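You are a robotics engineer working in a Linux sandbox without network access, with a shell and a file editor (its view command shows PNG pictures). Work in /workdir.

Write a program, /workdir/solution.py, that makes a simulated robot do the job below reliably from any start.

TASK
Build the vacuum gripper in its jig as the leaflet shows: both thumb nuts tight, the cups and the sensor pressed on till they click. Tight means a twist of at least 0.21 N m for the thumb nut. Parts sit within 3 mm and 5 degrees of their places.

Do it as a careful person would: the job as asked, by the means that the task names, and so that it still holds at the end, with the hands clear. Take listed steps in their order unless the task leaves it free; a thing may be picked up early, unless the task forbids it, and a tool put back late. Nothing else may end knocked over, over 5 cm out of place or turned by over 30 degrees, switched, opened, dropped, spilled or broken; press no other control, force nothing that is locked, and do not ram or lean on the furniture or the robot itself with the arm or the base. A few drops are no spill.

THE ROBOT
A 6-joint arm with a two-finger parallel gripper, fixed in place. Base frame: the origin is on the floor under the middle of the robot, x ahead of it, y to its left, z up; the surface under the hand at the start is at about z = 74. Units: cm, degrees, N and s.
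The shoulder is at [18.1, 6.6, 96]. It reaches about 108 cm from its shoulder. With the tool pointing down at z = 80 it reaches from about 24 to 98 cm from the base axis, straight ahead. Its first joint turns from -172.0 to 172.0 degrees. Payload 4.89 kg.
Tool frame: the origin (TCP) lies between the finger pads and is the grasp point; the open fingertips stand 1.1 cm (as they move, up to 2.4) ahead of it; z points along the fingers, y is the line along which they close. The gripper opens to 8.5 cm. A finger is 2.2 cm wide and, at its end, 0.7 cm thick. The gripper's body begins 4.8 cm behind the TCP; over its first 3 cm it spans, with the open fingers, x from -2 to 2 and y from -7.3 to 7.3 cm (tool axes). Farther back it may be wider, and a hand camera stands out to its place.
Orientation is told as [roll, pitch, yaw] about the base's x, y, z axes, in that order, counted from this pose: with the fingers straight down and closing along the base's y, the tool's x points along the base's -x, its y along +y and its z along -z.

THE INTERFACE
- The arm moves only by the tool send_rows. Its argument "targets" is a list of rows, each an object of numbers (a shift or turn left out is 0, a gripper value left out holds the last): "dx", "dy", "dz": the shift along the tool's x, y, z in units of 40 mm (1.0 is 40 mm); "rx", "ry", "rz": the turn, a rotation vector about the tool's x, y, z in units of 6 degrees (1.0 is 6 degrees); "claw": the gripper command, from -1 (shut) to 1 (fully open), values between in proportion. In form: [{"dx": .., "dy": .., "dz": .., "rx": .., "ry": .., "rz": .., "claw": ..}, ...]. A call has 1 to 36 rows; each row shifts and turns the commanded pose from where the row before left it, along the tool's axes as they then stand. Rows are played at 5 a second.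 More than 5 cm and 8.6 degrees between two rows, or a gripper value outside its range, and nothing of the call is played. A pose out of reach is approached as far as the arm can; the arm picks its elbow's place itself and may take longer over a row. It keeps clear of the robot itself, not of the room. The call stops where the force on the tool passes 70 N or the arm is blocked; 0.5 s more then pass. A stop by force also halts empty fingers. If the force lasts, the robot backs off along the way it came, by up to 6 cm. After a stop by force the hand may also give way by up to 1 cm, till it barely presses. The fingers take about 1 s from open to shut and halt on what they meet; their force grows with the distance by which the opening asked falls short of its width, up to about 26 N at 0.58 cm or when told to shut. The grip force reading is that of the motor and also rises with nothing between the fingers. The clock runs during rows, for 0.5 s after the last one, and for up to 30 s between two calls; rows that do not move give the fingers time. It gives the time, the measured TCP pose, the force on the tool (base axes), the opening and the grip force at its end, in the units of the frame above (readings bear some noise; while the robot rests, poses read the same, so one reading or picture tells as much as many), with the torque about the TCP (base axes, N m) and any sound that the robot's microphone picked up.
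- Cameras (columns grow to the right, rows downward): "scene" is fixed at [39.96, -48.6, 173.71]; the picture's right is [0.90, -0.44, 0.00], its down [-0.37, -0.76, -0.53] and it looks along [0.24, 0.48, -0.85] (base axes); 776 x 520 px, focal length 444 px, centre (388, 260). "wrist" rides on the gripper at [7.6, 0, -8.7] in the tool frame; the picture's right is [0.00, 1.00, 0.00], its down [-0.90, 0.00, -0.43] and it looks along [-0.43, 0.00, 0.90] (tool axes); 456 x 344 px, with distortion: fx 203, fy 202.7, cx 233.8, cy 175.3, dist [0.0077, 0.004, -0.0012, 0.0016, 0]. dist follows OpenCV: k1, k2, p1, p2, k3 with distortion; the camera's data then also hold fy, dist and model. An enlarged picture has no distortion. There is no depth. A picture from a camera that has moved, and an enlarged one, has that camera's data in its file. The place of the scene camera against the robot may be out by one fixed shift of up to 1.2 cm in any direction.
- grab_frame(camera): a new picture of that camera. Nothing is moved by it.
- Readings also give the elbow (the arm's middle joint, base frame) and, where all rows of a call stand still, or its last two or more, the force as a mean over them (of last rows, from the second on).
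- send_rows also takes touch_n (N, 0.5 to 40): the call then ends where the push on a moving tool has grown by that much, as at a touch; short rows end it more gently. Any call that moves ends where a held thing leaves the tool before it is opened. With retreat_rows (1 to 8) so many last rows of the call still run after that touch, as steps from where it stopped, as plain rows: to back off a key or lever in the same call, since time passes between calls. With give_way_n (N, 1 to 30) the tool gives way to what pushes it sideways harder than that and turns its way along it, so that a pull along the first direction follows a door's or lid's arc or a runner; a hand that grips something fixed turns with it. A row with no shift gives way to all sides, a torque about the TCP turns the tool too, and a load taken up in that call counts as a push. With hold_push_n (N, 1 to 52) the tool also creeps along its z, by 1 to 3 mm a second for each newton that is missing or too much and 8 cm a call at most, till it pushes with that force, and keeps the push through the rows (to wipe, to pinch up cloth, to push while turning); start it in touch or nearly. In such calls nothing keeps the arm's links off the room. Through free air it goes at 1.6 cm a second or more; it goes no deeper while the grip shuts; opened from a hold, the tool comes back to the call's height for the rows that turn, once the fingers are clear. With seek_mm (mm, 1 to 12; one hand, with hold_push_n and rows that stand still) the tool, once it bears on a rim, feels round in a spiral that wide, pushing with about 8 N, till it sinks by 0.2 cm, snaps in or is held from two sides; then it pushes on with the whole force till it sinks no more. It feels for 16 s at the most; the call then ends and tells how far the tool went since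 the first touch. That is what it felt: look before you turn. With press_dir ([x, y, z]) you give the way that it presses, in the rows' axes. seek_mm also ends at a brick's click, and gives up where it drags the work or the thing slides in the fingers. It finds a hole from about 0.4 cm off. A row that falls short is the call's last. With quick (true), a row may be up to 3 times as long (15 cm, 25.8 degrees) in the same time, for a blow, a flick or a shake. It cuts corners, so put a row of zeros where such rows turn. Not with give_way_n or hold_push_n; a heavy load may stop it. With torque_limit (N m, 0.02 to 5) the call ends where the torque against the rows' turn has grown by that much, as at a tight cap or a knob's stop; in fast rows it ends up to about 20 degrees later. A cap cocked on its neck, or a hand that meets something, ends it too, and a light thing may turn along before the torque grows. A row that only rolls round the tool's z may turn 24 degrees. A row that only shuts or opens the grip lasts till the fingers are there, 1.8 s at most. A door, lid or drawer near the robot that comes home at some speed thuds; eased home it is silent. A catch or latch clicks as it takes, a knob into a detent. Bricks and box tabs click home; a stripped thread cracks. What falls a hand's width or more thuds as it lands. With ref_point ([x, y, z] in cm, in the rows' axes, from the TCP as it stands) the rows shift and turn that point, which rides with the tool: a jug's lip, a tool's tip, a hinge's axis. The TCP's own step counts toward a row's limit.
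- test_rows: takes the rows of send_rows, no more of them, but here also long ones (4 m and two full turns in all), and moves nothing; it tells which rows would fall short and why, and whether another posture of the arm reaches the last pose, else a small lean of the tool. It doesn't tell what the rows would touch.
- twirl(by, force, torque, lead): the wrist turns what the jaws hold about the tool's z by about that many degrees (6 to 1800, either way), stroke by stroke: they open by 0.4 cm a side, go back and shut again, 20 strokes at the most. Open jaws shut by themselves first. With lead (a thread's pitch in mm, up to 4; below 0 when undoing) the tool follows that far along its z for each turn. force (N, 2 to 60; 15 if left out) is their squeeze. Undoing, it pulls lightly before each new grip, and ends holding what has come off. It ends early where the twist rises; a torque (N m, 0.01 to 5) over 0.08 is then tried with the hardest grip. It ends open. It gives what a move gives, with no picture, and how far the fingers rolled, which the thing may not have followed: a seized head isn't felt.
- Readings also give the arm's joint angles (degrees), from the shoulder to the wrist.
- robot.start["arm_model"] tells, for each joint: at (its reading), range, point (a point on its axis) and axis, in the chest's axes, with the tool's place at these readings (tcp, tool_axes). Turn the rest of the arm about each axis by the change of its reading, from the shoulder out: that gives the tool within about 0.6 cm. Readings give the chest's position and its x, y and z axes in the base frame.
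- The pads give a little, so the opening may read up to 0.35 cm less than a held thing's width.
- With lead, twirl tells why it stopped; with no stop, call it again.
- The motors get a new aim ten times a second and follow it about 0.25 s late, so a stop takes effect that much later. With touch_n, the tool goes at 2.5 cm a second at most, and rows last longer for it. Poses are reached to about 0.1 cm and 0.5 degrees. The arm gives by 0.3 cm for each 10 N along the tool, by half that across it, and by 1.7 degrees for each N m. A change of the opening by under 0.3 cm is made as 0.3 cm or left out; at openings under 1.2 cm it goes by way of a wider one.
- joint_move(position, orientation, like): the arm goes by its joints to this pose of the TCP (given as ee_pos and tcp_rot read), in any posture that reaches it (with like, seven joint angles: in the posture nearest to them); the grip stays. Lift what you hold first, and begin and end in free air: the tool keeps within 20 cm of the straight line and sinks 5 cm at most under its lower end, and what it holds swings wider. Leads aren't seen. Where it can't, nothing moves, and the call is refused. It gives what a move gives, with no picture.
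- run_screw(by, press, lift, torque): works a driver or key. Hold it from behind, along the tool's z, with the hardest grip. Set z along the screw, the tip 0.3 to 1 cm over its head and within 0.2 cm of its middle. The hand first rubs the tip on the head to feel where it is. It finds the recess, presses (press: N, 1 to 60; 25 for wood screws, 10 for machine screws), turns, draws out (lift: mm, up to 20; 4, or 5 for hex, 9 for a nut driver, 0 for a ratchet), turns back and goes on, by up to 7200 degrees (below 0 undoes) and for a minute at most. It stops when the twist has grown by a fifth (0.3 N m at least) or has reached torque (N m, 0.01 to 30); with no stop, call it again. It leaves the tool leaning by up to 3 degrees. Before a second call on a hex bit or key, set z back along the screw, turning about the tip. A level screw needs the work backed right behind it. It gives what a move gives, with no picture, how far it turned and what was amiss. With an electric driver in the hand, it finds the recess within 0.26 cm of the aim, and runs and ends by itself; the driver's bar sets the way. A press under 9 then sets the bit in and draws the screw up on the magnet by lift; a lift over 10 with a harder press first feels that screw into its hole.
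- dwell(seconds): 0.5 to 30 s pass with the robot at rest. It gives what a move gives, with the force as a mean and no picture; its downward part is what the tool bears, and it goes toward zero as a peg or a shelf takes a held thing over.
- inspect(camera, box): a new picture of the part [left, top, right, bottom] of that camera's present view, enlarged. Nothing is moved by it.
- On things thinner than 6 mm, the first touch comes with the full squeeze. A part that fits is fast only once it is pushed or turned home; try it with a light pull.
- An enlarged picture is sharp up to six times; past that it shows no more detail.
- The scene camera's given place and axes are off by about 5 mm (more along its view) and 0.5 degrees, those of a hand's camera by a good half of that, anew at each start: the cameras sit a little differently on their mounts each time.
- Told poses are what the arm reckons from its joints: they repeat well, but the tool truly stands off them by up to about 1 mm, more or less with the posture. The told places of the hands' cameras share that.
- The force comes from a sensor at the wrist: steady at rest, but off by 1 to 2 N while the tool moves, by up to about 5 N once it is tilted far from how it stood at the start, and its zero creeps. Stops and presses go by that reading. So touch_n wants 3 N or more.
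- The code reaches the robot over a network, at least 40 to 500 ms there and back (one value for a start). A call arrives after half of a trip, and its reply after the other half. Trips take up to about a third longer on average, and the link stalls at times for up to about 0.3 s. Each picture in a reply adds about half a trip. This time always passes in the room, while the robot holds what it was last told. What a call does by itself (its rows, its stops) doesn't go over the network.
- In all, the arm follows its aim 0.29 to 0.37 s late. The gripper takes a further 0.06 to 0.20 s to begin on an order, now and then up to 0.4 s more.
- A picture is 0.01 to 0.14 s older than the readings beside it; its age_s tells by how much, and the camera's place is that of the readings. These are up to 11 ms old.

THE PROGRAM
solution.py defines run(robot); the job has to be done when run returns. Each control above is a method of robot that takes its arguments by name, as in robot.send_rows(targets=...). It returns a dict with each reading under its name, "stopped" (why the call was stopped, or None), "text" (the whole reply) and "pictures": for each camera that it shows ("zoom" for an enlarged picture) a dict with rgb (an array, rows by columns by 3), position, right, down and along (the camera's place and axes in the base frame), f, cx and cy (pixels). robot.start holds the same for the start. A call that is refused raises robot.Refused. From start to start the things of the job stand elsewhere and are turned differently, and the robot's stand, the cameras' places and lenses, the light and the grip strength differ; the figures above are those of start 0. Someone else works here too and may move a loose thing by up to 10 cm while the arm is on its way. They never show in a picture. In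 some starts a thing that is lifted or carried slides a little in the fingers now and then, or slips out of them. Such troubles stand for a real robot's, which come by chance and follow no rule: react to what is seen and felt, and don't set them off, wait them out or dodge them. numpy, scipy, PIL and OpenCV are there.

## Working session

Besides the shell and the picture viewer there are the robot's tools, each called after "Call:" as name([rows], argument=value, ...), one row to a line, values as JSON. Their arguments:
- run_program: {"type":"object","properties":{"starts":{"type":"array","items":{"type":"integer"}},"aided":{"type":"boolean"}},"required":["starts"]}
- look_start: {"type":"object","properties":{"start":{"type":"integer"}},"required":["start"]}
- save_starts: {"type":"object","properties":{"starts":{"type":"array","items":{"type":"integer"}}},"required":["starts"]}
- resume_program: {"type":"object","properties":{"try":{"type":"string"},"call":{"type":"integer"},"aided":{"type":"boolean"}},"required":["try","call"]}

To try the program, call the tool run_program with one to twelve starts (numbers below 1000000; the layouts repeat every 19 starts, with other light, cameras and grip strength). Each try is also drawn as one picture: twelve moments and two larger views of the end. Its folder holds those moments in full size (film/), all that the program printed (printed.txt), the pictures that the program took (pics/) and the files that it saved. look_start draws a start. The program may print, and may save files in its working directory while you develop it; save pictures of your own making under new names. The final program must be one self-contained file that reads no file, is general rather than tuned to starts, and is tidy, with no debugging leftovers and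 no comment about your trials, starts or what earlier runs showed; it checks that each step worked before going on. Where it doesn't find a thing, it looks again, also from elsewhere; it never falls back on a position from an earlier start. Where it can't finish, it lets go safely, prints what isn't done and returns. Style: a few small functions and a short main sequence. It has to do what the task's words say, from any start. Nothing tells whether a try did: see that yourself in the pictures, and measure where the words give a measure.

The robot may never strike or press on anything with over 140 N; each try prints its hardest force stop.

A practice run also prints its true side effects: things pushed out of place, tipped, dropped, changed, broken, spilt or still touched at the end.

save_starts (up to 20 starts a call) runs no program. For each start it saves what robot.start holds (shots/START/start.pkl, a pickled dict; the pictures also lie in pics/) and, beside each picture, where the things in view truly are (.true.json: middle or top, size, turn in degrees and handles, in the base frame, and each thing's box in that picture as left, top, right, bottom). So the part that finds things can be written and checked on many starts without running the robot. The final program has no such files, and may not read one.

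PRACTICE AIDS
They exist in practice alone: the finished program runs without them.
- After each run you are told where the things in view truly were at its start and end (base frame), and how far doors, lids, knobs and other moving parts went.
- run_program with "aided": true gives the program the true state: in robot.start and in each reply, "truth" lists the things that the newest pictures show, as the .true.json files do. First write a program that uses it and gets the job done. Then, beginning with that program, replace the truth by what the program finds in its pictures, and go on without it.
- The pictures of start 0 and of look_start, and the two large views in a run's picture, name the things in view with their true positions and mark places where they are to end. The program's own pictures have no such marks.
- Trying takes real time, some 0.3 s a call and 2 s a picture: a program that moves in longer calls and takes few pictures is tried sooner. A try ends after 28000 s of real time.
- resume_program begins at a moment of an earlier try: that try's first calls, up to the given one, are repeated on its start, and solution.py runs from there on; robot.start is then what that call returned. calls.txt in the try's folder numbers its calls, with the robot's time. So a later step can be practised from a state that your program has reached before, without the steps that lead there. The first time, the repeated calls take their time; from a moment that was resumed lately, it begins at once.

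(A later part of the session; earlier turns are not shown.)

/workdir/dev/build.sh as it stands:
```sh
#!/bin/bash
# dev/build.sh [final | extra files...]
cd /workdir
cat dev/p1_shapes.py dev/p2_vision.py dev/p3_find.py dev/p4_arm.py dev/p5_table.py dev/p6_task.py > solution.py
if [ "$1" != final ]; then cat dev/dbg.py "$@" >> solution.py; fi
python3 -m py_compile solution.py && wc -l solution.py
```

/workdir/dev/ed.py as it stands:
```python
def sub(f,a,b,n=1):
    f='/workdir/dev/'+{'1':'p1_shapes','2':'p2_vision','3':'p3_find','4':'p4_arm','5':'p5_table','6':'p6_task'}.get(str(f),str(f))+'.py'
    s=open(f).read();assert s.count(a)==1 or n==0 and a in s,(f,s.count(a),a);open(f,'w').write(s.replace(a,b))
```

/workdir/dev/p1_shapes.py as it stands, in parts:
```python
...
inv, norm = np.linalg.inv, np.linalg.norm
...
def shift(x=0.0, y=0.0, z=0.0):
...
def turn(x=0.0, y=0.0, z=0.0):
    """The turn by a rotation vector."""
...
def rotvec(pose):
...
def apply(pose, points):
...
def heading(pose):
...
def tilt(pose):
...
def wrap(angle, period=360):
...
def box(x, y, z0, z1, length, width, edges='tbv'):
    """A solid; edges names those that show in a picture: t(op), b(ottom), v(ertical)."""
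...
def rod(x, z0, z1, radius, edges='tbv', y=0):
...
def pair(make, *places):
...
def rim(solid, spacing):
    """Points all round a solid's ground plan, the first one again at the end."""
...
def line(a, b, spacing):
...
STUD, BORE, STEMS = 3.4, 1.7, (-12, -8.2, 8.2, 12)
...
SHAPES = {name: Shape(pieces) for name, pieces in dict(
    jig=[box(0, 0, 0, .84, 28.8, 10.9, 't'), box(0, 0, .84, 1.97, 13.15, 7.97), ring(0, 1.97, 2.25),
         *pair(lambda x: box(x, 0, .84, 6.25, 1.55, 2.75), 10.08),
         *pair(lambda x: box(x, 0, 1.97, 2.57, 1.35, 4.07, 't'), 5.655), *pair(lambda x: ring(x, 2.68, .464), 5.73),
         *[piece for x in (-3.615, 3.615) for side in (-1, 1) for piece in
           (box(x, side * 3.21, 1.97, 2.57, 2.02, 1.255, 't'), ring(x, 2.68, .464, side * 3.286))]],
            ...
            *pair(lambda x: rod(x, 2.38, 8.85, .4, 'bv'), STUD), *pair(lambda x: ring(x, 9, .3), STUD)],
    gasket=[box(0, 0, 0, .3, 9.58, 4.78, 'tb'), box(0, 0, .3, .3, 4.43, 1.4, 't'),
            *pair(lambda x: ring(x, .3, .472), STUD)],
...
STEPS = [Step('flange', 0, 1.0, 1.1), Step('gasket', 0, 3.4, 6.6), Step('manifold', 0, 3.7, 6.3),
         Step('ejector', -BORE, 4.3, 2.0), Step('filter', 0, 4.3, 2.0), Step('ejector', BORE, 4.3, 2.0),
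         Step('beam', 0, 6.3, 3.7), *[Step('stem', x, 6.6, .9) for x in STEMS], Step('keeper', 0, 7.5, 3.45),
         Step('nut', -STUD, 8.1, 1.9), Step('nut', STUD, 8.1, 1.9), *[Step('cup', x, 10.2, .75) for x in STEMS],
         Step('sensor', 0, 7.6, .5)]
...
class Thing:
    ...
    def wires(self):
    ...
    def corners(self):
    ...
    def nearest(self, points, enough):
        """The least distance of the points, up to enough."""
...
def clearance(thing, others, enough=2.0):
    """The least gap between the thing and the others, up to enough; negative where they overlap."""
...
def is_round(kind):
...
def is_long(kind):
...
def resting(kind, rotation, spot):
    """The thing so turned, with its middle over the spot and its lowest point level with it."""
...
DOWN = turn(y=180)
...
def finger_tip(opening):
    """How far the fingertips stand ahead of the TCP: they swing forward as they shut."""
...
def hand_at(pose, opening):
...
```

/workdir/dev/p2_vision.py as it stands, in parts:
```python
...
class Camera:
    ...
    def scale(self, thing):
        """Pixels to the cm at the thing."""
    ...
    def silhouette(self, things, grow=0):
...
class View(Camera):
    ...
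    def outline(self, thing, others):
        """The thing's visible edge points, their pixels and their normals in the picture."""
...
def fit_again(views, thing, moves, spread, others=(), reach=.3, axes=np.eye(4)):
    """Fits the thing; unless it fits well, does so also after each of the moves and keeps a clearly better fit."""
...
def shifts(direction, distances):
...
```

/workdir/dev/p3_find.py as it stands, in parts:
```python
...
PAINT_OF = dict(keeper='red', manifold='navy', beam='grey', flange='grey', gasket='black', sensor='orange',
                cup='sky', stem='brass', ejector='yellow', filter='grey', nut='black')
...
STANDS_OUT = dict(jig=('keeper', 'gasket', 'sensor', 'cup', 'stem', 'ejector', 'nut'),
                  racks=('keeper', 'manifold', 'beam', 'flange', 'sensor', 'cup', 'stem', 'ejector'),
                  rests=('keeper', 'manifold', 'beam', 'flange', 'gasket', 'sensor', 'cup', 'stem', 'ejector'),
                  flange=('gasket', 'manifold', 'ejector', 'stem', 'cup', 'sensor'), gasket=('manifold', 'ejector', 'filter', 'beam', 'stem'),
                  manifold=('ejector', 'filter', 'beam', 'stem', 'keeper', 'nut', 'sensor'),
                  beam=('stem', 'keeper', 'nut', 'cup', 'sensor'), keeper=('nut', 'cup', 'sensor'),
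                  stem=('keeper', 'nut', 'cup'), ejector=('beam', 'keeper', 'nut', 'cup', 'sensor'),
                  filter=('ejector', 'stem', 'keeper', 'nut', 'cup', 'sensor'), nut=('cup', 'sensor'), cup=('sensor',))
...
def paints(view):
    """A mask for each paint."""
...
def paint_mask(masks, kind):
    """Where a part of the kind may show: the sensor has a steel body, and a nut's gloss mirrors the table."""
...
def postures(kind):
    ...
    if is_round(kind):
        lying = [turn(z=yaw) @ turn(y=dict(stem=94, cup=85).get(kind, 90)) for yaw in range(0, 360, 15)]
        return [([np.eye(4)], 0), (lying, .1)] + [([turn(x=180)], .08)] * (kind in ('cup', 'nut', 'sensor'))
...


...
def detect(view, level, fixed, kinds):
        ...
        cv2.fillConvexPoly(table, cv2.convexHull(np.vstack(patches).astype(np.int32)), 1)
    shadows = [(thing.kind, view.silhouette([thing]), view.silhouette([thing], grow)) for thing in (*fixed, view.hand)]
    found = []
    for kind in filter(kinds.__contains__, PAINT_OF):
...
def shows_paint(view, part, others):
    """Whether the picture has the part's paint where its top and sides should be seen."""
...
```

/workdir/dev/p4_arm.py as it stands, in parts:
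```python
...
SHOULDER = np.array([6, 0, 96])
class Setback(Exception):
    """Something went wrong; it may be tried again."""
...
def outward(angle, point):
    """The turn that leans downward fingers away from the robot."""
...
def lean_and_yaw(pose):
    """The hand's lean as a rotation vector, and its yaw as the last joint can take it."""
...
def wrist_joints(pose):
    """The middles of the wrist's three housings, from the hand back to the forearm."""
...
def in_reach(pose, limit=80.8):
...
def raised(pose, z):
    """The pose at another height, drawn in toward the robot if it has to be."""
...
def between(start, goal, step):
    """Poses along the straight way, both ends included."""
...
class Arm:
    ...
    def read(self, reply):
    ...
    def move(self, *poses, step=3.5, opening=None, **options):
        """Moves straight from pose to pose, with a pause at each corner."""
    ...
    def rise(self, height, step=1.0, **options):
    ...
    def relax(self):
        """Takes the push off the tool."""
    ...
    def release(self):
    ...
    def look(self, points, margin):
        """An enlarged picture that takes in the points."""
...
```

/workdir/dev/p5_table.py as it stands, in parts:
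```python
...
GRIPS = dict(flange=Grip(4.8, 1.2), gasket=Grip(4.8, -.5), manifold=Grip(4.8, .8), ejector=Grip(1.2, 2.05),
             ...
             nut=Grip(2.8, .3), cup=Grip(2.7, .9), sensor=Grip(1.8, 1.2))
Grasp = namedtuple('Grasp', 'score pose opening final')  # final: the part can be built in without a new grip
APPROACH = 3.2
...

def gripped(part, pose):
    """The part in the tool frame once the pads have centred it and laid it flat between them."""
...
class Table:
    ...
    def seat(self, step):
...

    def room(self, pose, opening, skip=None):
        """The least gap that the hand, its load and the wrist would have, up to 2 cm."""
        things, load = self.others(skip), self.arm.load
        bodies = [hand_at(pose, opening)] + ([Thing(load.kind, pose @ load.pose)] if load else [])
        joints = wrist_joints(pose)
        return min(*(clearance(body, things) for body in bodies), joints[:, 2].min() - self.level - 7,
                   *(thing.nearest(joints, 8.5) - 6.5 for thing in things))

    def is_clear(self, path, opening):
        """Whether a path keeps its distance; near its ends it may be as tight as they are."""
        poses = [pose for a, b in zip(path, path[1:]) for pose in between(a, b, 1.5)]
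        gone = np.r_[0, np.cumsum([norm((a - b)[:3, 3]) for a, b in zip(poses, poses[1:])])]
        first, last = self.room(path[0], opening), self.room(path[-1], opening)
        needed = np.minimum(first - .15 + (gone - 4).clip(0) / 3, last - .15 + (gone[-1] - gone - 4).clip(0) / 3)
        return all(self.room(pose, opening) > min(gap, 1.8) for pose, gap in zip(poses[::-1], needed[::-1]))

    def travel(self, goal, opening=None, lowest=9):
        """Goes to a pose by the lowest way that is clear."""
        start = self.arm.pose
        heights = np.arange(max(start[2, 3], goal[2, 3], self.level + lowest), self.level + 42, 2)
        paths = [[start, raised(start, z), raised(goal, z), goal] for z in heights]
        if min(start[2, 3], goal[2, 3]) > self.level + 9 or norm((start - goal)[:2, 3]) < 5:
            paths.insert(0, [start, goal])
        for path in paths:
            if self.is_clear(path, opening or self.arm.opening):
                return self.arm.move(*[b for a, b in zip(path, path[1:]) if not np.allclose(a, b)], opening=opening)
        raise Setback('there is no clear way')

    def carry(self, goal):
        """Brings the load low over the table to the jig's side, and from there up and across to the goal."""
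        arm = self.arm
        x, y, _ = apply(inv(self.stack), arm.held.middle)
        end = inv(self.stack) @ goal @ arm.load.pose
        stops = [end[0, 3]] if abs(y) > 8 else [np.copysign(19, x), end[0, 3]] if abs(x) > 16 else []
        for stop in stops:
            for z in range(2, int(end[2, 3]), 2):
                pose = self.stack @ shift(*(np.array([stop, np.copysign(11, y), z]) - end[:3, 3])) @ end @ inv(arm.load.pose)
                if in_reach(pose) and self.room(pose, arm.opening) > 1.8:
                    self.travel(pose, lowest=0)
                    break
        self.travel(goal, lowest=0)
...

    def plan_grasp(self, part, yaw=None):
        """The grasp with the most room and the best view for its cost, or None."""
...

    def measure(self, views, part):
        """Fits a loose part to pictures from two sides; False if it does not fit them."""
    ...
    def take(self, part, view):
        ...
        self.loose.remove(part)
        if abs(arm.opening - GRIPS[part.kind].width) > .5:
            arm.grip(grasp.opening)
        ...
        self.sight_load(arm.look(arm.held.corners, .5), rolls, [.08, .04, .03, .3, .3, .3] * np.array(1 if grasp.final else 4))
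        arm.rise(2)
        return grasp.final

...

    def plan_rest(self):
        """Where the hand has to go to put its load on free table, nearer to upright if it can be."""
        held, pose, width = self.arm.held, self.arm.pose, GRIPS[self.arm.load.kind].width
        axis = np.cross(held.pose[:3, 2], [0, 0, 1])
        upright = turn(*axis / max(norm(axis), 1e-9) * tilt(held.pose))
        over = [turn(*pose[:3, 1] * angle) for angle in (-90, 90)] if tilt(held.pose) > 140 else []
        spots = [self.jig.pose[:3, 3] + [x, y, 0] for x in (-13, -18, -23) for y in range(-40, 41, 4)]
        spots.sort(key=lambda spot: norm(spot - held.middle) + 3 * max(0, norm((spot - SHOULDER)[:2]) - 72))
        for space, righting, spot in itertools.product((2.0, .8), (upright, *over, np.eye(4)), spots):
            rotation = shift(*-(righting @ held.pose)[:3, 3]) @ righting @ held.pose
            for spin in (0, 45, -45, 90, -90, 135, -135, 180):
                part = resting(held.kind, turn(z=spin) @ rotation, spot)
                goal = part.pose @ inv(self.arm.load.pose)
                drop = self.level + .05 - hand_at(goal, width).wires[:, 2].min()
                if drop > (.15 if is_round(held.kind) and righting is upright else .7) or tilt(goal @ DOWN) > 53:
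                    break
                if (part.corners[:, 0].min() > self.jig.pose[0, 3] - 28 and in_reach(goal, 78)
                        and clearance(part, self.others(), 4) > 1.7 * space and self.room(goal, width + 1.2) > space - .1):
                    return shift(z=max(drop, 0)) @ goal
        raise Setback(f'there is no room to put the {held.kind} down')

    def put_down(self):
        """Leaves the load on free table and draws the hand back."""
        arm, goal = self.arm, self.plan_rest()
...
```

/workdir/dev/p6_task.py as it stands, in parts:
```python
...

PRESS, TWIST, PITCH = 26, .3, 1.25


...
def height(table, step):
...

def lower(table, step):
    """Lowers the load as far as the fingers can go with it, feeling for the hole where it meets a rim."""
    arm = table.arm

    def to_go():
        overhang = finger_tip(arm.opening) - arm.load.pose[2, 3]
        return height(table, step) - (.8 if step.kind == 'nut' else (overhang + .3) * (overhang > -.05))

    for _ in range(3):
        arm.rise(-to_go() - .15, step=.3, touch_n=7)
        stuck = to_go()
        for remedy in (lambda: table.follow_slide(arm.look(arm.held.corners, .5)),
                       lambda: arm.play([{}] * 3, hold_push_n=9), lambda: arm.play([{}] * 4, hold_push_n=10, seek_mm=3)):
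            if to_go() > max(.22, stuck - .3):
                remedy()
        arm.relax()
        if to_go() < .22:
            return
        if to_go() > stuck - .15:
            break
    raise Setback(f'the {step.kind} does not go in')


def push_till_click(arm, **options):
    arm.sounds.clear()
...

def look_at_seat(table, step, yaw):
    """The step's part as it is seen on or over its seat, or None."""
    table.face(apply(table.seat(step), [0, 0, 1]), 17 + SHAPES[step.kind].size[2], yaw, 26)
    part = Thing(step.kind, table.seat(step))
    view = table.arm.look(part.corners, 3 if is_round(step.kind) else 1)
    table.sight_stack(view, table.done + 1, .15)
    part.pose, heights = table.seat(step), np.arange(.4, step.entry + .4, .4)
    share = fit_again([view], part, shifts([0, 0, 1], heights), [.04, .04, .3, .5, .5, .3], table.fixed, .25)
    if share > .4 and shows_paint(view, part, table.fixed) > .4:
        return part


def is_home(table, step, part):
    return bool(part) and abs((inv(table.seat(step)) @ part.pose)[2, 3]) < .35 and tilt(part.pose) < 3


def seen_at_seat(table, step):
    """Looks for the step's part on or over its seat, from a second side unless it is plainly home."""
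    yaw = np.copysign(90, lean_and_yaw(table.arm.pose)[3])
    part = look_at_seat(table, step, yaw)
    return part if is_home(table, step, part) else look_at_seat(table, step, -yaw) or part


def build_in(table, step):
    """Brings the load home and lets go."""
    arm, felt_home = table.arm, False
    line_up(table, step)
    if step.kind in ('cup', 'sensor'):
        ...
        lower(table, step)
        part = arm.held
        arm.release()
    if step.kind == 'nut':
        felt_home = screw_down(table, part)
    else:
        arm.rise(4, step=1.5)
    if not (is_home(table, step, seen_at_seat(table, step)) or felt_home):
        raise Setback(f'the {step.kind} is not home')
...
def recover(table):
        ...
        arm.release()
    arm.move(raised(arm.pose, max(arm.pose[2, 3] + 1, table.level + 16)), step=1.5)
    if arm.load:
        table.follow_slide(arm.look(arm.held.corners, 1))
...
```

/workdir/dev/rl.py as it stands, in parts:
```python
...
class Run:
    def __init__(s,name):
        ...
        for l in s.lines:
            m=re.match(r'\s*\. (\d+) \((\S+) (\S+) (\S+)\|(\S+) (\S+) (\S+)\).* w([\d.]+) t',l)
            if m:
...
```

```bash
cd /workdir; for r in runs/013_*; do grep -B5 "< examine None" $r/log.txt | grep -E "> examine|update" | awk -v r=$r '/> examine/{printf "\n%s %s %s,%s,%s %s: ", substr(r,15),$3,$4,$5,$6,$8; n=0} /update/{ if(n++<1){ s=$0; sub(/ *update /,"",s); printf "%s", substr(s,1,130)}}'; done | sed 's/-0\.0/0/g' | cut -c1-210 | grep -v '^$' | head -40; grep -h "truth cup" runs/013_start30/log.txt | grep -o "([^)]*, [6-9][0-9], [^)]*)" | sort | uniq -c | sort -rn | head -4
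```

```text
d231 +  - d173 + filter(86.28 4.08 83.02|0 0 0) m1.44 - beam(94.12 33.89 74.02|0 0.0 110.4) m1.54 filter(85.91 3.61 82.92|0 0
30 nut(95.33 -22.57,75.40|0.4,90.0 m1.21: d292 +  - 
30 filter(88.00 1.43,77.22|179.3,90.0 m1.48: d294 +  - 
30 ejector(100.11 5.15,74.62|-90.7,90.0 m1.76: d296 +  - 
5 ejector(53.34 -3.35,73.93|0.0,0.0 m1.78: d072 + stem(53.29 -3.78 73.90|0.0 0 0) m2.05 - 
      3 ([79.6, 2.5, 75.3], 88, 96.0)
```

```bash
cd /workdir; cat > tmp/e3.py <<'EOF'
import sys; sys.path.insert(0,'dev')
from ed import sub
def block(n,a,b,new):
    f='dev/'+{3:'p3_find',5:'p5_table',6:'p6_task'}[n]+'.py';s=open(f).read();i=s.index(a);j=s.index(b,i);open(f,'w').write(s[:i]+new+s[j:])
sub(3,"dict(stem=94, cup=85)","dict(stem=95, cup=88)")
sub(1,"    gasket=[box(0, 0, 0, .3, 9.58","    studs=pair(lambda x: rod(x, 2.38, 9, .4), STUD),\n    gasket=[box(0, 0, 0, .3, 9.58")
sub(3,"""    shadows = [(thing.kind, view.silhouette([thing]), view.silhouette([thing], grow)) for thing in (*fixed, view.hand)]
""","""    layers = (*fixed, *[Thing('studs', thing.pose) for thing in fixed if thing.kind == 'flange'], view.hand)
    shadows = [(thing.kind, view.silhouette([thing]), view.silhouette([thing], grow)) for thing in layers]
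""")
sub(3,"""                  stem=('keeper', 'nut', 'cup'),""","""                  studs=('gasket', 'manifold', 'ejector', 'stem', 'keeper', 'nut', 'cup'), stem=('keeper', 'nut', 'cup'),""")
block(5,"Grasp = namedtuple","def gripped(",'''Grasp = namedtuple('Grasp', 'score pose width opening final')  # final: the part can be built in with this grip
APPROACH = 3.2


def grasp_options(part):
    """Ways to take a part as (cost, the hand's turn, the point between the fingertips, width, final).

    A part that lies or stands on its head is taken aslant, so that it can be turned by a right angle.
    Ways that cost 1 or more only serve to move the part to a better place."""
    (width, tips), slant, size = GRIPS[part.kind], tilt(part.pose), part.shape.size
    if is_round(part.kind) and 40 < slant < 140:
        toward_top = turn(z=heading(part.pose @ turn(y=-90)))
        for pitch, flip in itertools.product((45, 40, 50, 0, 20, -20, -45), (0, 180)):
            point = apply(part.pose, [0, 0, max(size[2] / 2 + .2, 1.2)]) if pitch > 30 else part.middle
            rotation = toward_top @ turn(y=pitch) @ turn(z=flip) @ DOWN
            yield (0 if pitch > 30 else 1), rotation, point + rotation[:3, 2] * .6, width, False
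        for pitch, flip, aside in itertools.product((0, 20, -20, 45, -45), (0, 180), (0, -.8, .8)):
            rotation = toward_top @ turn(z=90) @ turn(y=pitch) @ turn(z=flip) @ DOWN
            yield 1.3 + abs(aside) / 4, rotation, part.middle + apply(rotation, [aside, 0, .6]), size[2], False
        return
    yaws = range(-120, 121, 15) if is_round(part.kind) else heading(part.pose) + np.array([0, 180])
    pitches = (-45, 45, 0, -20, 20) if slant >= 140 else (0, -12, 12, -20, 20, -28, 28, -35, 35, -45, 45)
    places = (0, -2.5, 2.5, -5, 5) if is_long(part.kind) else (0,)
    for yaw, pitch, lean, along in itertools.product(yaws, pitches, (0, 4, 8), places):
        rotation, point = turn(z=yaw) @ turn(y=pitch) @ DOWN, apply(part.pose, [along, 0, tips])
        if slant > 6:
            point = apply(part.pose, [along, 0, size[2] / 2]) + rotation[:3, 2] * (1.2 if slant < 140 else .5)
        final = slant < 2.5 and not pitch and not lean
        cost = 0 if final or slant >= 140 and abs(pitch) == 45 else 1 + abs(pitch) / 60
        yield cost + abs(wrap(yaw)) / 900 + abs(along) / 15 + lean / 16, outward(lean, point) @ rotation, point, width, final


''')
block(5,"    def room(self","    def carry(",'''    def room(self, pose, opening, skip=None):
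        """The least gap that the hand, its load and the wrist would have, up to 2 cm; skip is a part to be taken."""
        things, load = self.others(skip), self.arm.load
        bodies = [hand_at(pose, opening)] + ([Thing(load.kind, pose @ load.pose)] if load and not skip else [])
        joints = wrist_joints(pose)
        return min(*(clearance(body, things) for body in bodies), joints[:, 2].min() - self.level - 7,
                   *(thing.nearest(joints, 8.5) - 6.5 for thing in things))

    def is_clear(self, path, opening, growth):
        """Whether a path keeps its distance; near its ends it may be as tight as they are."""
        poses = [pose for a, b in zip(path, path[1:]) for pose in between(a, b, 1.5)]
        gone = np.r_[0, np.cumsum([norm((a - b)[:3, 3]) for a, b in zip(poses, poses[1:])])]
        first, last = self.room(path[0], opening), self.room(path[-1], opening)
        needed = np.minimum(first + (gone - 4).clip(0) * growth, last + (gone[-1] - gone - 4).clip(0) * growth) - .15
        return all(self.room(pose, opening) > min(gap, 1.8) for pose, gap in zip(poses[::-1], needed[::-1]))

    def ways(self, start, goal, lowest):
        """Paths: straight, over a bridge of growing height, and those that first back out along the fingers."""
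        if min(start[2, 3], goal[2, 3]) > self.level + 9 or norm((start - goal)[:2, 3]) < 5:
            yield [start, goal]
        for out, back in ((0, 0), (6, 0), (0, 6), (6, 6)):
            a, b = start @ shift(z=-out), goal @ shift(z=-back)
            if (not out or in_reach(a)) and (not back or in_reach(b)):
                for z in np.arange(max(a[2, 3], b[2, 3], self.level + lowest), self.level + 42, 2):
                    yield [start, a, raised(a, z), raised(b, z), b, goal]

    def travel(self, goal, opening=None, lowest=9):
        """Goes to a pose by the lowest way that is clear."""
        for growth, path in itertools.product((.33, .05), self.ways(self.arm.pose, goal, lowest)):
            if self.is_clear(path, opening or self.arm.opening, growth):
                return self.arm.move(*[b for a, b in zip(path, path[1:]) if not np.allclose(a, b)], opening=opening)
        raise Setback('there is no clear way')

    def back_off(self, height):
        """Raises the hand, straight up or back along its fingers, whichever is clearly freer."""
        arm = self.arm
        goals = raised(arm.pose, arm.pose[2, 3] + height), arm.pose @ shift(z=height / arm.pose[2, 2])
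        up, back = (np.mean([min(self.room(pose, arm.opening), .5) for pose in between(arm.pose, goal, .7)]) for goal in goals)
        arm.move(goals[bool(back > up + .05 and in_reach(goals[1]))], step=1.2)

''')
block(5,"    def plan_grasp(","    def measure(",'''    def clear_fingertips(self, pose, width, opening, part):
        """The grasp's pose, raised a little if the fingertips would meet the table or what the part lies on; or None."""
        lift = max(0, self.level + .1 - hand_at(pose, width).wires[:, 2].min())
        while in_reach(shift(z=lift + 2) @ pose) and in_reach(shift(z=lift) @ pose):
            gap = min(self.room(shift(z=lift) @ pose, at, part) for at in (width, opening))
            if gap > .12:
                return shift(z=lift) @ pose
            lift += max(.14 - gap, .1)
            if lift > .7:
                break

    def plan_grasp(self, part, yaw=None, least=-9):
        """The grasp with the most room and the best view for its cost, or None."""
        best, options = None, sorted(grasp_options(part), key=lambda option: option[0])
        for (cost, rotation, point, width, final), (play, penalty) in itertools.product(options, ((1.3, 0), (.7, .35))):
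            if 1.2 - cost - penalty <= least:
                continue
            pose = self.clear_fingertips(shift(*point) @ rotation @ shift(z=-finger_tip(width)), width, width + play, part)
            if pose is None:
                continue
            way = [pose @ shift(z=-back) for back in (0, APPROACH / 2, APPROACH)]
            gap, eye = min(self.room(at, width + play, part) for at in way), apply(way[-1], self.arm.mount[:3, 3])
            cost += .5 * any(thing.nearest(line(eye, part.middle, .4)[:-3], .4) < .4 for thing in self.others(part))
            cost += .7 * sum(norm((pose - old)[:3, 3]) < 1.5 and norm(rotvec(inv(old) @ pose)) < 25 for old in self.failed_grasps)
            cost += 0 if yaw is None else min(abs(lean_and_yaw(pose)[3] - yaw) / 60, .2)
            score = min(gap, 1.2) - cost - penalty
            if gap > .12 and score > least and in_reach(way[-1]) and clearance(hand_at(pose, width + play), [part]) > .1:
                best, least = Grasp(score, pose, width, width + play, final), score
        return best

''')
sub(5,"if abs(arm.opening - GRIPS[part.kind].width) > .5:","if abs(arm.opening - grasp.width) > .5:")
sub(5,"""        arm.rise(2)
        return grasp.final""","""        self.back_off(2)
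        return grasp.final""")
block(5,"    def plan_rest(","    def put_down(",'''    def plan_rest(self):
        """Where the hand has to go to put its load on free table, nearer to upright if it can be, and easy to take."""
        held, pose, width = self.arm.held, self.arm.pose, self.arm.opening
        axis = np.cross(held.pose[:3, 2], [0, 0, 1])
        upright = turn(*axis / max(norm(axis), 1e-9) * tilt(held.pose))
        over = [turn(*pose[:3, 1] * angle) for angle in (-90, 90)] if tilt(held.pose) > 140 else []
        spots = [self.jig.pose[:3, 3] + [x, y, 0] for x in (-13, -18, -23) for y in range(-40, 41, 4)]
        spots.sort(key=lambda spot: norm(spot - held.middle) + 3 * max(0, norm((spot - SHOULDER)[:2]) - 72))
        for space, righting, spot in itertools.product((2.0, 1.2, .7), (upright, *over, np.eye(4)), spots):
            rotation = shift(*-(righting @ held.pose)[:3, 3]) @ righting @ held.pose
            for spin in (0, 45, -45, 90, -90, 135, -135, 180):
                part = resting(held.kind, turn(z=spin) @ rotation, spot)
                goal = part.pose @ inv(self.arm.load.pose)
                drop = self.level + .05 - hand_at(goal, width).wires[:, 2].min()
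                if drop > (.35 if is_round(held.kind) and righting is upright else .7) or tilt(goal @ DOWN) > 56:
                    break
                if (part.corners[:, 0].min() > self.jig.pose[0, 3] - 28 and in_reach(goal, 78)
                        and clearance(part, self.others(), 4) > 1.7 * space and self.room(goal, width + 1.2) > space - .1
                        and (space < 1 or not is_round(held.kind) or self.plan_grasp(part, least=.5))):
                    return shift(z=max(drop, 0)) @ goal
        raise Setback(f'there is no room to put the {held.kind} down')

''')
block(6,"def lower(table, step):","def push_till_click(",'''def lower(table, step):
    """Lowers the load as far as the fingers can go with it, feeling for the hole where it meets a rim."""
    arm = table.arm
    overhang = finger_tip(arm.opening) - arm.load.pose[2, 3]
    end = THREAD if step.kind == 'nut' else (overhang + .3) * (overhang > -.05)
    for _ in range(3):
        arm.rise(end - .15 - height(table, step), step=.3, touch_n=7)
        stuck = height(table, step)
        if stuck > end + .22:
            arm.play([{}] * 3, hold_push_n=9)
        if height(table, step) > max(end + .7, stuck - .3):
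            arm.play([{}] * 4, hold_push_n=10, seek_mm=3)
        arm.relax()
        if height(table, step) < end + .7:
            return
        if height(table, step) > stuck - .15:
            break
    raise Setback(f'the {step.kind} does not go in')


''')
sub(6,"PRESS, TWIST, PITCH = 26, .3, 1.25\n","PRESS, TWIST = 26, .3  # N on a cup or the sensor; N m on a nut\nPITCH, THREAD = 1.25, .8  # the studs' pitch in mm; how far above its seat a nut takes the thread\n")
block(6,"def look_at_seat(","def build_in(",'''def look_at_seat(table, step, yaw):
    """A close picture of the step's place, by which the stack's pose is brought up to date."""
    table.face(apply(table.seat(step), [0, 0, 1]), 17 + SHAPES[step.kind].size[2], yaw, 26)
    view = table.arm.look(Thing(step.kind, table.seat(step)).corners, 3 if is_round(step.kind) else 1)
    table.sight_stack(view, table.done + 1, .15)
    return view


def is_home(table, step, part):
    return bool(part) and abs((inv(table.seat(step)) @ part.pose)[2, 3]) < .35 and tilt(part.pose) < 3


def seen_at_seat(table, step, expected=False):
    """The step's part as it is seen on or over its seat, or None. One picture does if it shows it home as expected."""
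    views, lifts = [], shifts([0, 0, 1], np.arange(.4, step.entry + .4, .4))
    for yaw in np.array([1, -1]) * np.copysign(90, lean_and_yaw(table.arm.pose)[3]):
        views.append(look_at_seat(table, step, yaw))
        part = Thing(step.kind, table.seat(step))
        share = fit_again(views, part, lifts, [.04, .04, .3, .5, .5, .3], table.fixed, .25)
        if min(shows_paint(view, part, table.fixed) for view in views) < .4:
            share = 0
        if expected and share > .7 and is_home(table, step, part):
            break
    return part if share > .58 else None


''')
sub(6,"""        part = arm.held
        arm.release()
    if step.kind == 'nut':
        felt_home = screw_down(table, part)
""","""        foot = np.r_[arm.held.pose[:2, 3], table.seat(step)[2, 3] + THREAD]
        arm.release()
    if step.kind == 'nut':
        felt_home = screw_down(table, Thing('nut', shift(*foot)))
""")
sub(6,"if not (is_home(table, step, seen_at_seat(table, step)) or felt_home):","if not (is_home(table, step, seen_at_seat(table, step, True)) or felt_home):")
sub(6,"""    arm.move(raised(arm.pose, max(arm.pose[2, 3] + 1, table.level + 16)), step=1.5)
""","""    if arm.pose[2, 3] < table.level + 16:
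        table.back_off(5)
    arm.move(raised(arm.pose, max(arm.pose[2, 3] + 1, table.level + 16)), step=1.5)
""")
EOF
python3 tmp/e3.py && dev/build.sh; cat > tmp/t_seat.py <<'EOF'
import sys; sys.path.insert(0,'/workdir/dev')
from rl import *
import glob
# all two-view seat looks where the first view's paint was >.3
for d in sorted(glob.glob('/workdir/runs/013_*')):
    r=Run(os.path.basename(d)); L=r.lines; k=-1
    for i,l in enumerate(L):
        if l.startswith('> do'): k+=1
        if '> seen_at_seat' in l:
            blk=[]
            for x in L[i+1:i+14]:
                if '> ' in x or x.startswith('RESULT'): break
                blk.append(x)
            f=[re.search(r'(d\d\d\d)$',x)[1] for x in blk if 'fit look_at_seat' in x]
            ss=[re.search(r'\((\S+) (\S+) (\S+)\|\S+ \S+ (\S+)\)',x).groups() for x in blk if 'fit sight_stack' in x]
            p=[float(x.split()[-1]) for x in blk if 'shows_paint' in x]
            if len(f)==2 and p and max(p)>.3 and STEPS[k].kind!='nut':
                x,y,z,a=map(float,ss[1]); stack=shift(x,y,z)@turn(z=a); step=STEPS[k]
                fixed=r.st['fixtures']+[Thing(s.kind,stack@shift(s.x,0,s.z)) for s in STEPS[:k]]
                views=[r.view(r.D[int(n[1:])]) for n in f]; part=Thing(step.kind,stack@shift(step.x,0,step.z))
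                sh=fit_again(views,part,shifts([0,0,1],np.arange(.4,step.entry+.4,.4)),[.04,.04,.3,.5,.5,.3],fixed,.25)
                print(d[-7:],f,step.kind,'%.2f'%sh,'h%.2f'%(part.pose[2,3]-z-step.z),['%.2f'%shows_paint(v,part,fixed) for v in views])
EOF
python3 tmp/t_seat.py
```

```text
1519 solution.py
start30 ['d045', 'd047'] ejector 0.48 h-0.07 ['0.77', '0.76']
start30 ['d096', 'd098'] filter 0.41 h0.08 ['0.00', '0.00']
start30 ['d165', 'd167'] filter 0.43 h1.88 ['0.83', '0.83']
start30 ['d181', 'd183'] filter 0.58 h0.39 ['0.94', '0.92']
```

```bash
cd /workdir; cat > tmp/e4.py <<'EOF'
import sys; sys.path.insert(0,'dev')
from ed import sub
sub(3,'''def detect(view, level, fixed, kinds):''','''def camouflage(view, kind, fixed, grow, beyond):
    """Where a part of the kind could not be told from the hand or from what stands there."""
    for thing in (*fixed, *[Thing('studs', thing.pose) for thing in fixed if thing.kind == 'flange'], view.hand):
        shows = kind in STANDS_OUT.get(thing.kind, ())
        beyond = beyond & ~view.silhouette([thing]) if shows else beyond | view.silhouette([thing], grow)
    return beyond


def detect(view, level, fixed, kinds):''')
sub(3,"""    layers = (*fixed, *[Thing('studs', thing.pose) for thing in fixed if thing.kind == 'flange'], view.hand)
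    shadows = [(thing.kind, view.silhouette([thing]), view.silhouette([thing], grow)) for thing in layers]
""","")
sub(3,"""        unknown = table == 0
        for other, core, shadow in shadows:
            unknown = unknown & ~core if kind in STANDS_OUT.get(other, ()) else unknown | shadow
""","""        unknown = camouflage(view, kind, fixed, grow, table == 0)
""")
sub(3,'''    """Whether the picture has the part's paint where its top and sides should be seen."""''','''    """How well the part's paint fills its top and sides in the picture, and ends at its outline."""''')
sub(3,"""    return paint_mask(paints(view), part.kind)[rows, columns].sum() / (len(points) + 1)
""","""    masks, grow = paints(view), int(.2 * view.scale(part)) + 1
    border = view.silhouette([part], 3 * grow) & ~camouflage(view, part.kind, others, grow, view.silhouette([part], grow))
    spill = masks[PAINT_OF[part.kind]][border & ~view.silhouette([part], grow)]
    return paint_mask(masks, part.kind)[rows, columns].sum() / (len(points) + 1) - 3 * spill.sum() / (len(spill) + 50)
""")
EOF
python3 tmp/e4.py; cat > tmp/t_seat.py <<'EOF'
import sys; sys.path.insert(0,'/workdir/dev')
from rl import *
import glob,collections
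S=collections.defaultdict(list)
for d in sorted(glob.glob('/workdir/runs/01[23]_*')):
    r=Run(os.path.basename(d)); L=r.lines; k=-1
    for i,l in enumerate(L):
        if l.startswith('> do'): k+=1
        if 'fit look_at_seat' in l and 'shows_paint' in L[i+1] and float(L[i+1].split()[-1])>.3:
            g=lambda x: list(map(float,re.search(r'\((\S+) (\S+) (\S+)\|(\S+) (\S+) (\S+)\)',x).groups()))
            x,y,z,_,_,a=g(L[i-1]); stack=shift(x,y,z)@turn(z=a); step=STEPS[k]; v=g(l)
            fixed=r.st['fixtures']+[Thing(s.kind,stack@shift(s.x,0,s.z)) for s in STEPS[:k]]
            view=r.view(r.D[int(l[-3:])]); part=Thing(step.kind,shift(*v[:3])@turn(z=v[5])@turn(y=v[4])@turn(x=v[3]))
            S[step.kind].append((round(shows_paint(view,part,fixed),2),float(L[i+1].split()[-1]),os.path.basename(d).replace('start','')+l[-4:]))
for k in S: print(k,len(S[k]),' '.join('%.2f/%.2f%s'%(a,b,':'+c if a<.55 else '') for a,b,c in sorted(S[k])[:8]))
EOF
python3 tmp/t_seat.py
```

```text
flange 8 0.91/0.92 0.93/0.92 0.96/0.96 0.97/0.97 0.97/0.97 0.98/0.98 0.98/0.98 0.98/0.98
gasket 8 0.92/1.00 0.92/1.00 0.92/1.00 0.92/1.00 0.92/1.00 0.93/1.00 0.93/1.00 0.93/1.00
manifold 8 -0.21/0.95:012_19d031 0.69/0.95 0.74/0.95 0.91/0.95 0.92/0.95 0.93/0.94 0.94/0.95 0.95/0.95
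ejector 17 0.35/0.77:013_30d047 0.47/0.78:013_30d045 0.78/0.72 0.85/0.84 0.86/0.85 0.86/0.88 0.90/0.90 0.90/0.90
filter 11 0.33/0.39:013_30d098 0.41/0.94:013_5d068 0.72/0.83 0.93/0.93 0.95/0.95 0.95/0.95 0.96/0.95 0.98/0.98
beam 8 0.78/0.99 0.79/0.99 0.80/0.99 0.85/0.99 0.88/0.99 0.90/0.98 0.90/0.99 0.91/0.99
stem 28 0.92/0.92 0.94/0.94 0.94/0.96 0.95/0.95 0.95/0.95 0.95/0.96 0.96/0.96 0.96/0.97
keeper 5 0.99/0.99 1.00/1.00 1.00/1.00 1.00/1.00 1.00/1.00
nut 18 0.80/0.88 0.81/0.87 0.81/0.89 0.82/0.87 0.82/0.88 0.82/0.90 0.82/0.90 0.83/0.84
cup 18 0.97/1.00 0.98/0.98 0.99/0.99 1.00/1.00 1.00/1.00 1.00/1.00 1.00/1.00 1.00/1.00
sensor 5 0.62/0.62 0.64/0.65 0.65/0.65 0.67/0.67 0.83/0.84
```

```bash
cd /workdir && wc -l dev/p*.py && ls dev tmp bak && cat dev/build.sh
```

```text
  254 dev/p1_shapes.py
  182 dev/p2_vision.py
  202 dev/p3_find.py
  158 dev/p4_arm.py
  356 dev/p5_table.py
  296 dev/p6_task.py
 1448 total
bak:
v1
v2

dev:
build.sh
data.py
dbg.py
drop.py
ed.py
geo.py
mont.py
old_p4.py
p1_shapes.py
p2_vision.py
p3_find.py
p4_arm.py
p5_table.py
p6_task.py
rl.py
story.sh
sum.sh
t1.py
t2.py
x0.py

tmp:
a.png
b.png
c.png
c2.py
c3.py
c4.py
c5.py
cal.pkl
cfg.py
chk.py
col.pkl
col.py
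d.png
det.pkl
det.py
e1.py
e2.py
e3.py
e4.py
fx.py
g1.py
g2.py
h.py
jig.pkl
leaf.png
leaf.py
leaf_full.png
lf.py
lf2.py
m.py
m0.png
m1.png
m2.png
m3.png
m4.png
o.py
plot.py
seat.py
t_seat.py
tri.py
v.png
#!/bin/bash
# dev/build.sh [final | extra files...]
cd /workdir
cat dev/p1_shapes.py dev/p2_vision.py dev/p3_find.py dev/p4_arm.py dev/p5_table.py dev/p6_task.py > solution.py
if [ "$1" != final ]; then cat dev/dbg.py "$@" >> solution.py; fi
python3 -m py_compile solution.py && wc -l solution.py
```

```bash
cd /workdir && cat dev/p1.py dev/p2.py
```

```text
cat: dev/p1.py: No such file or directory
cat: dev/p2.py: No such file or directory
```

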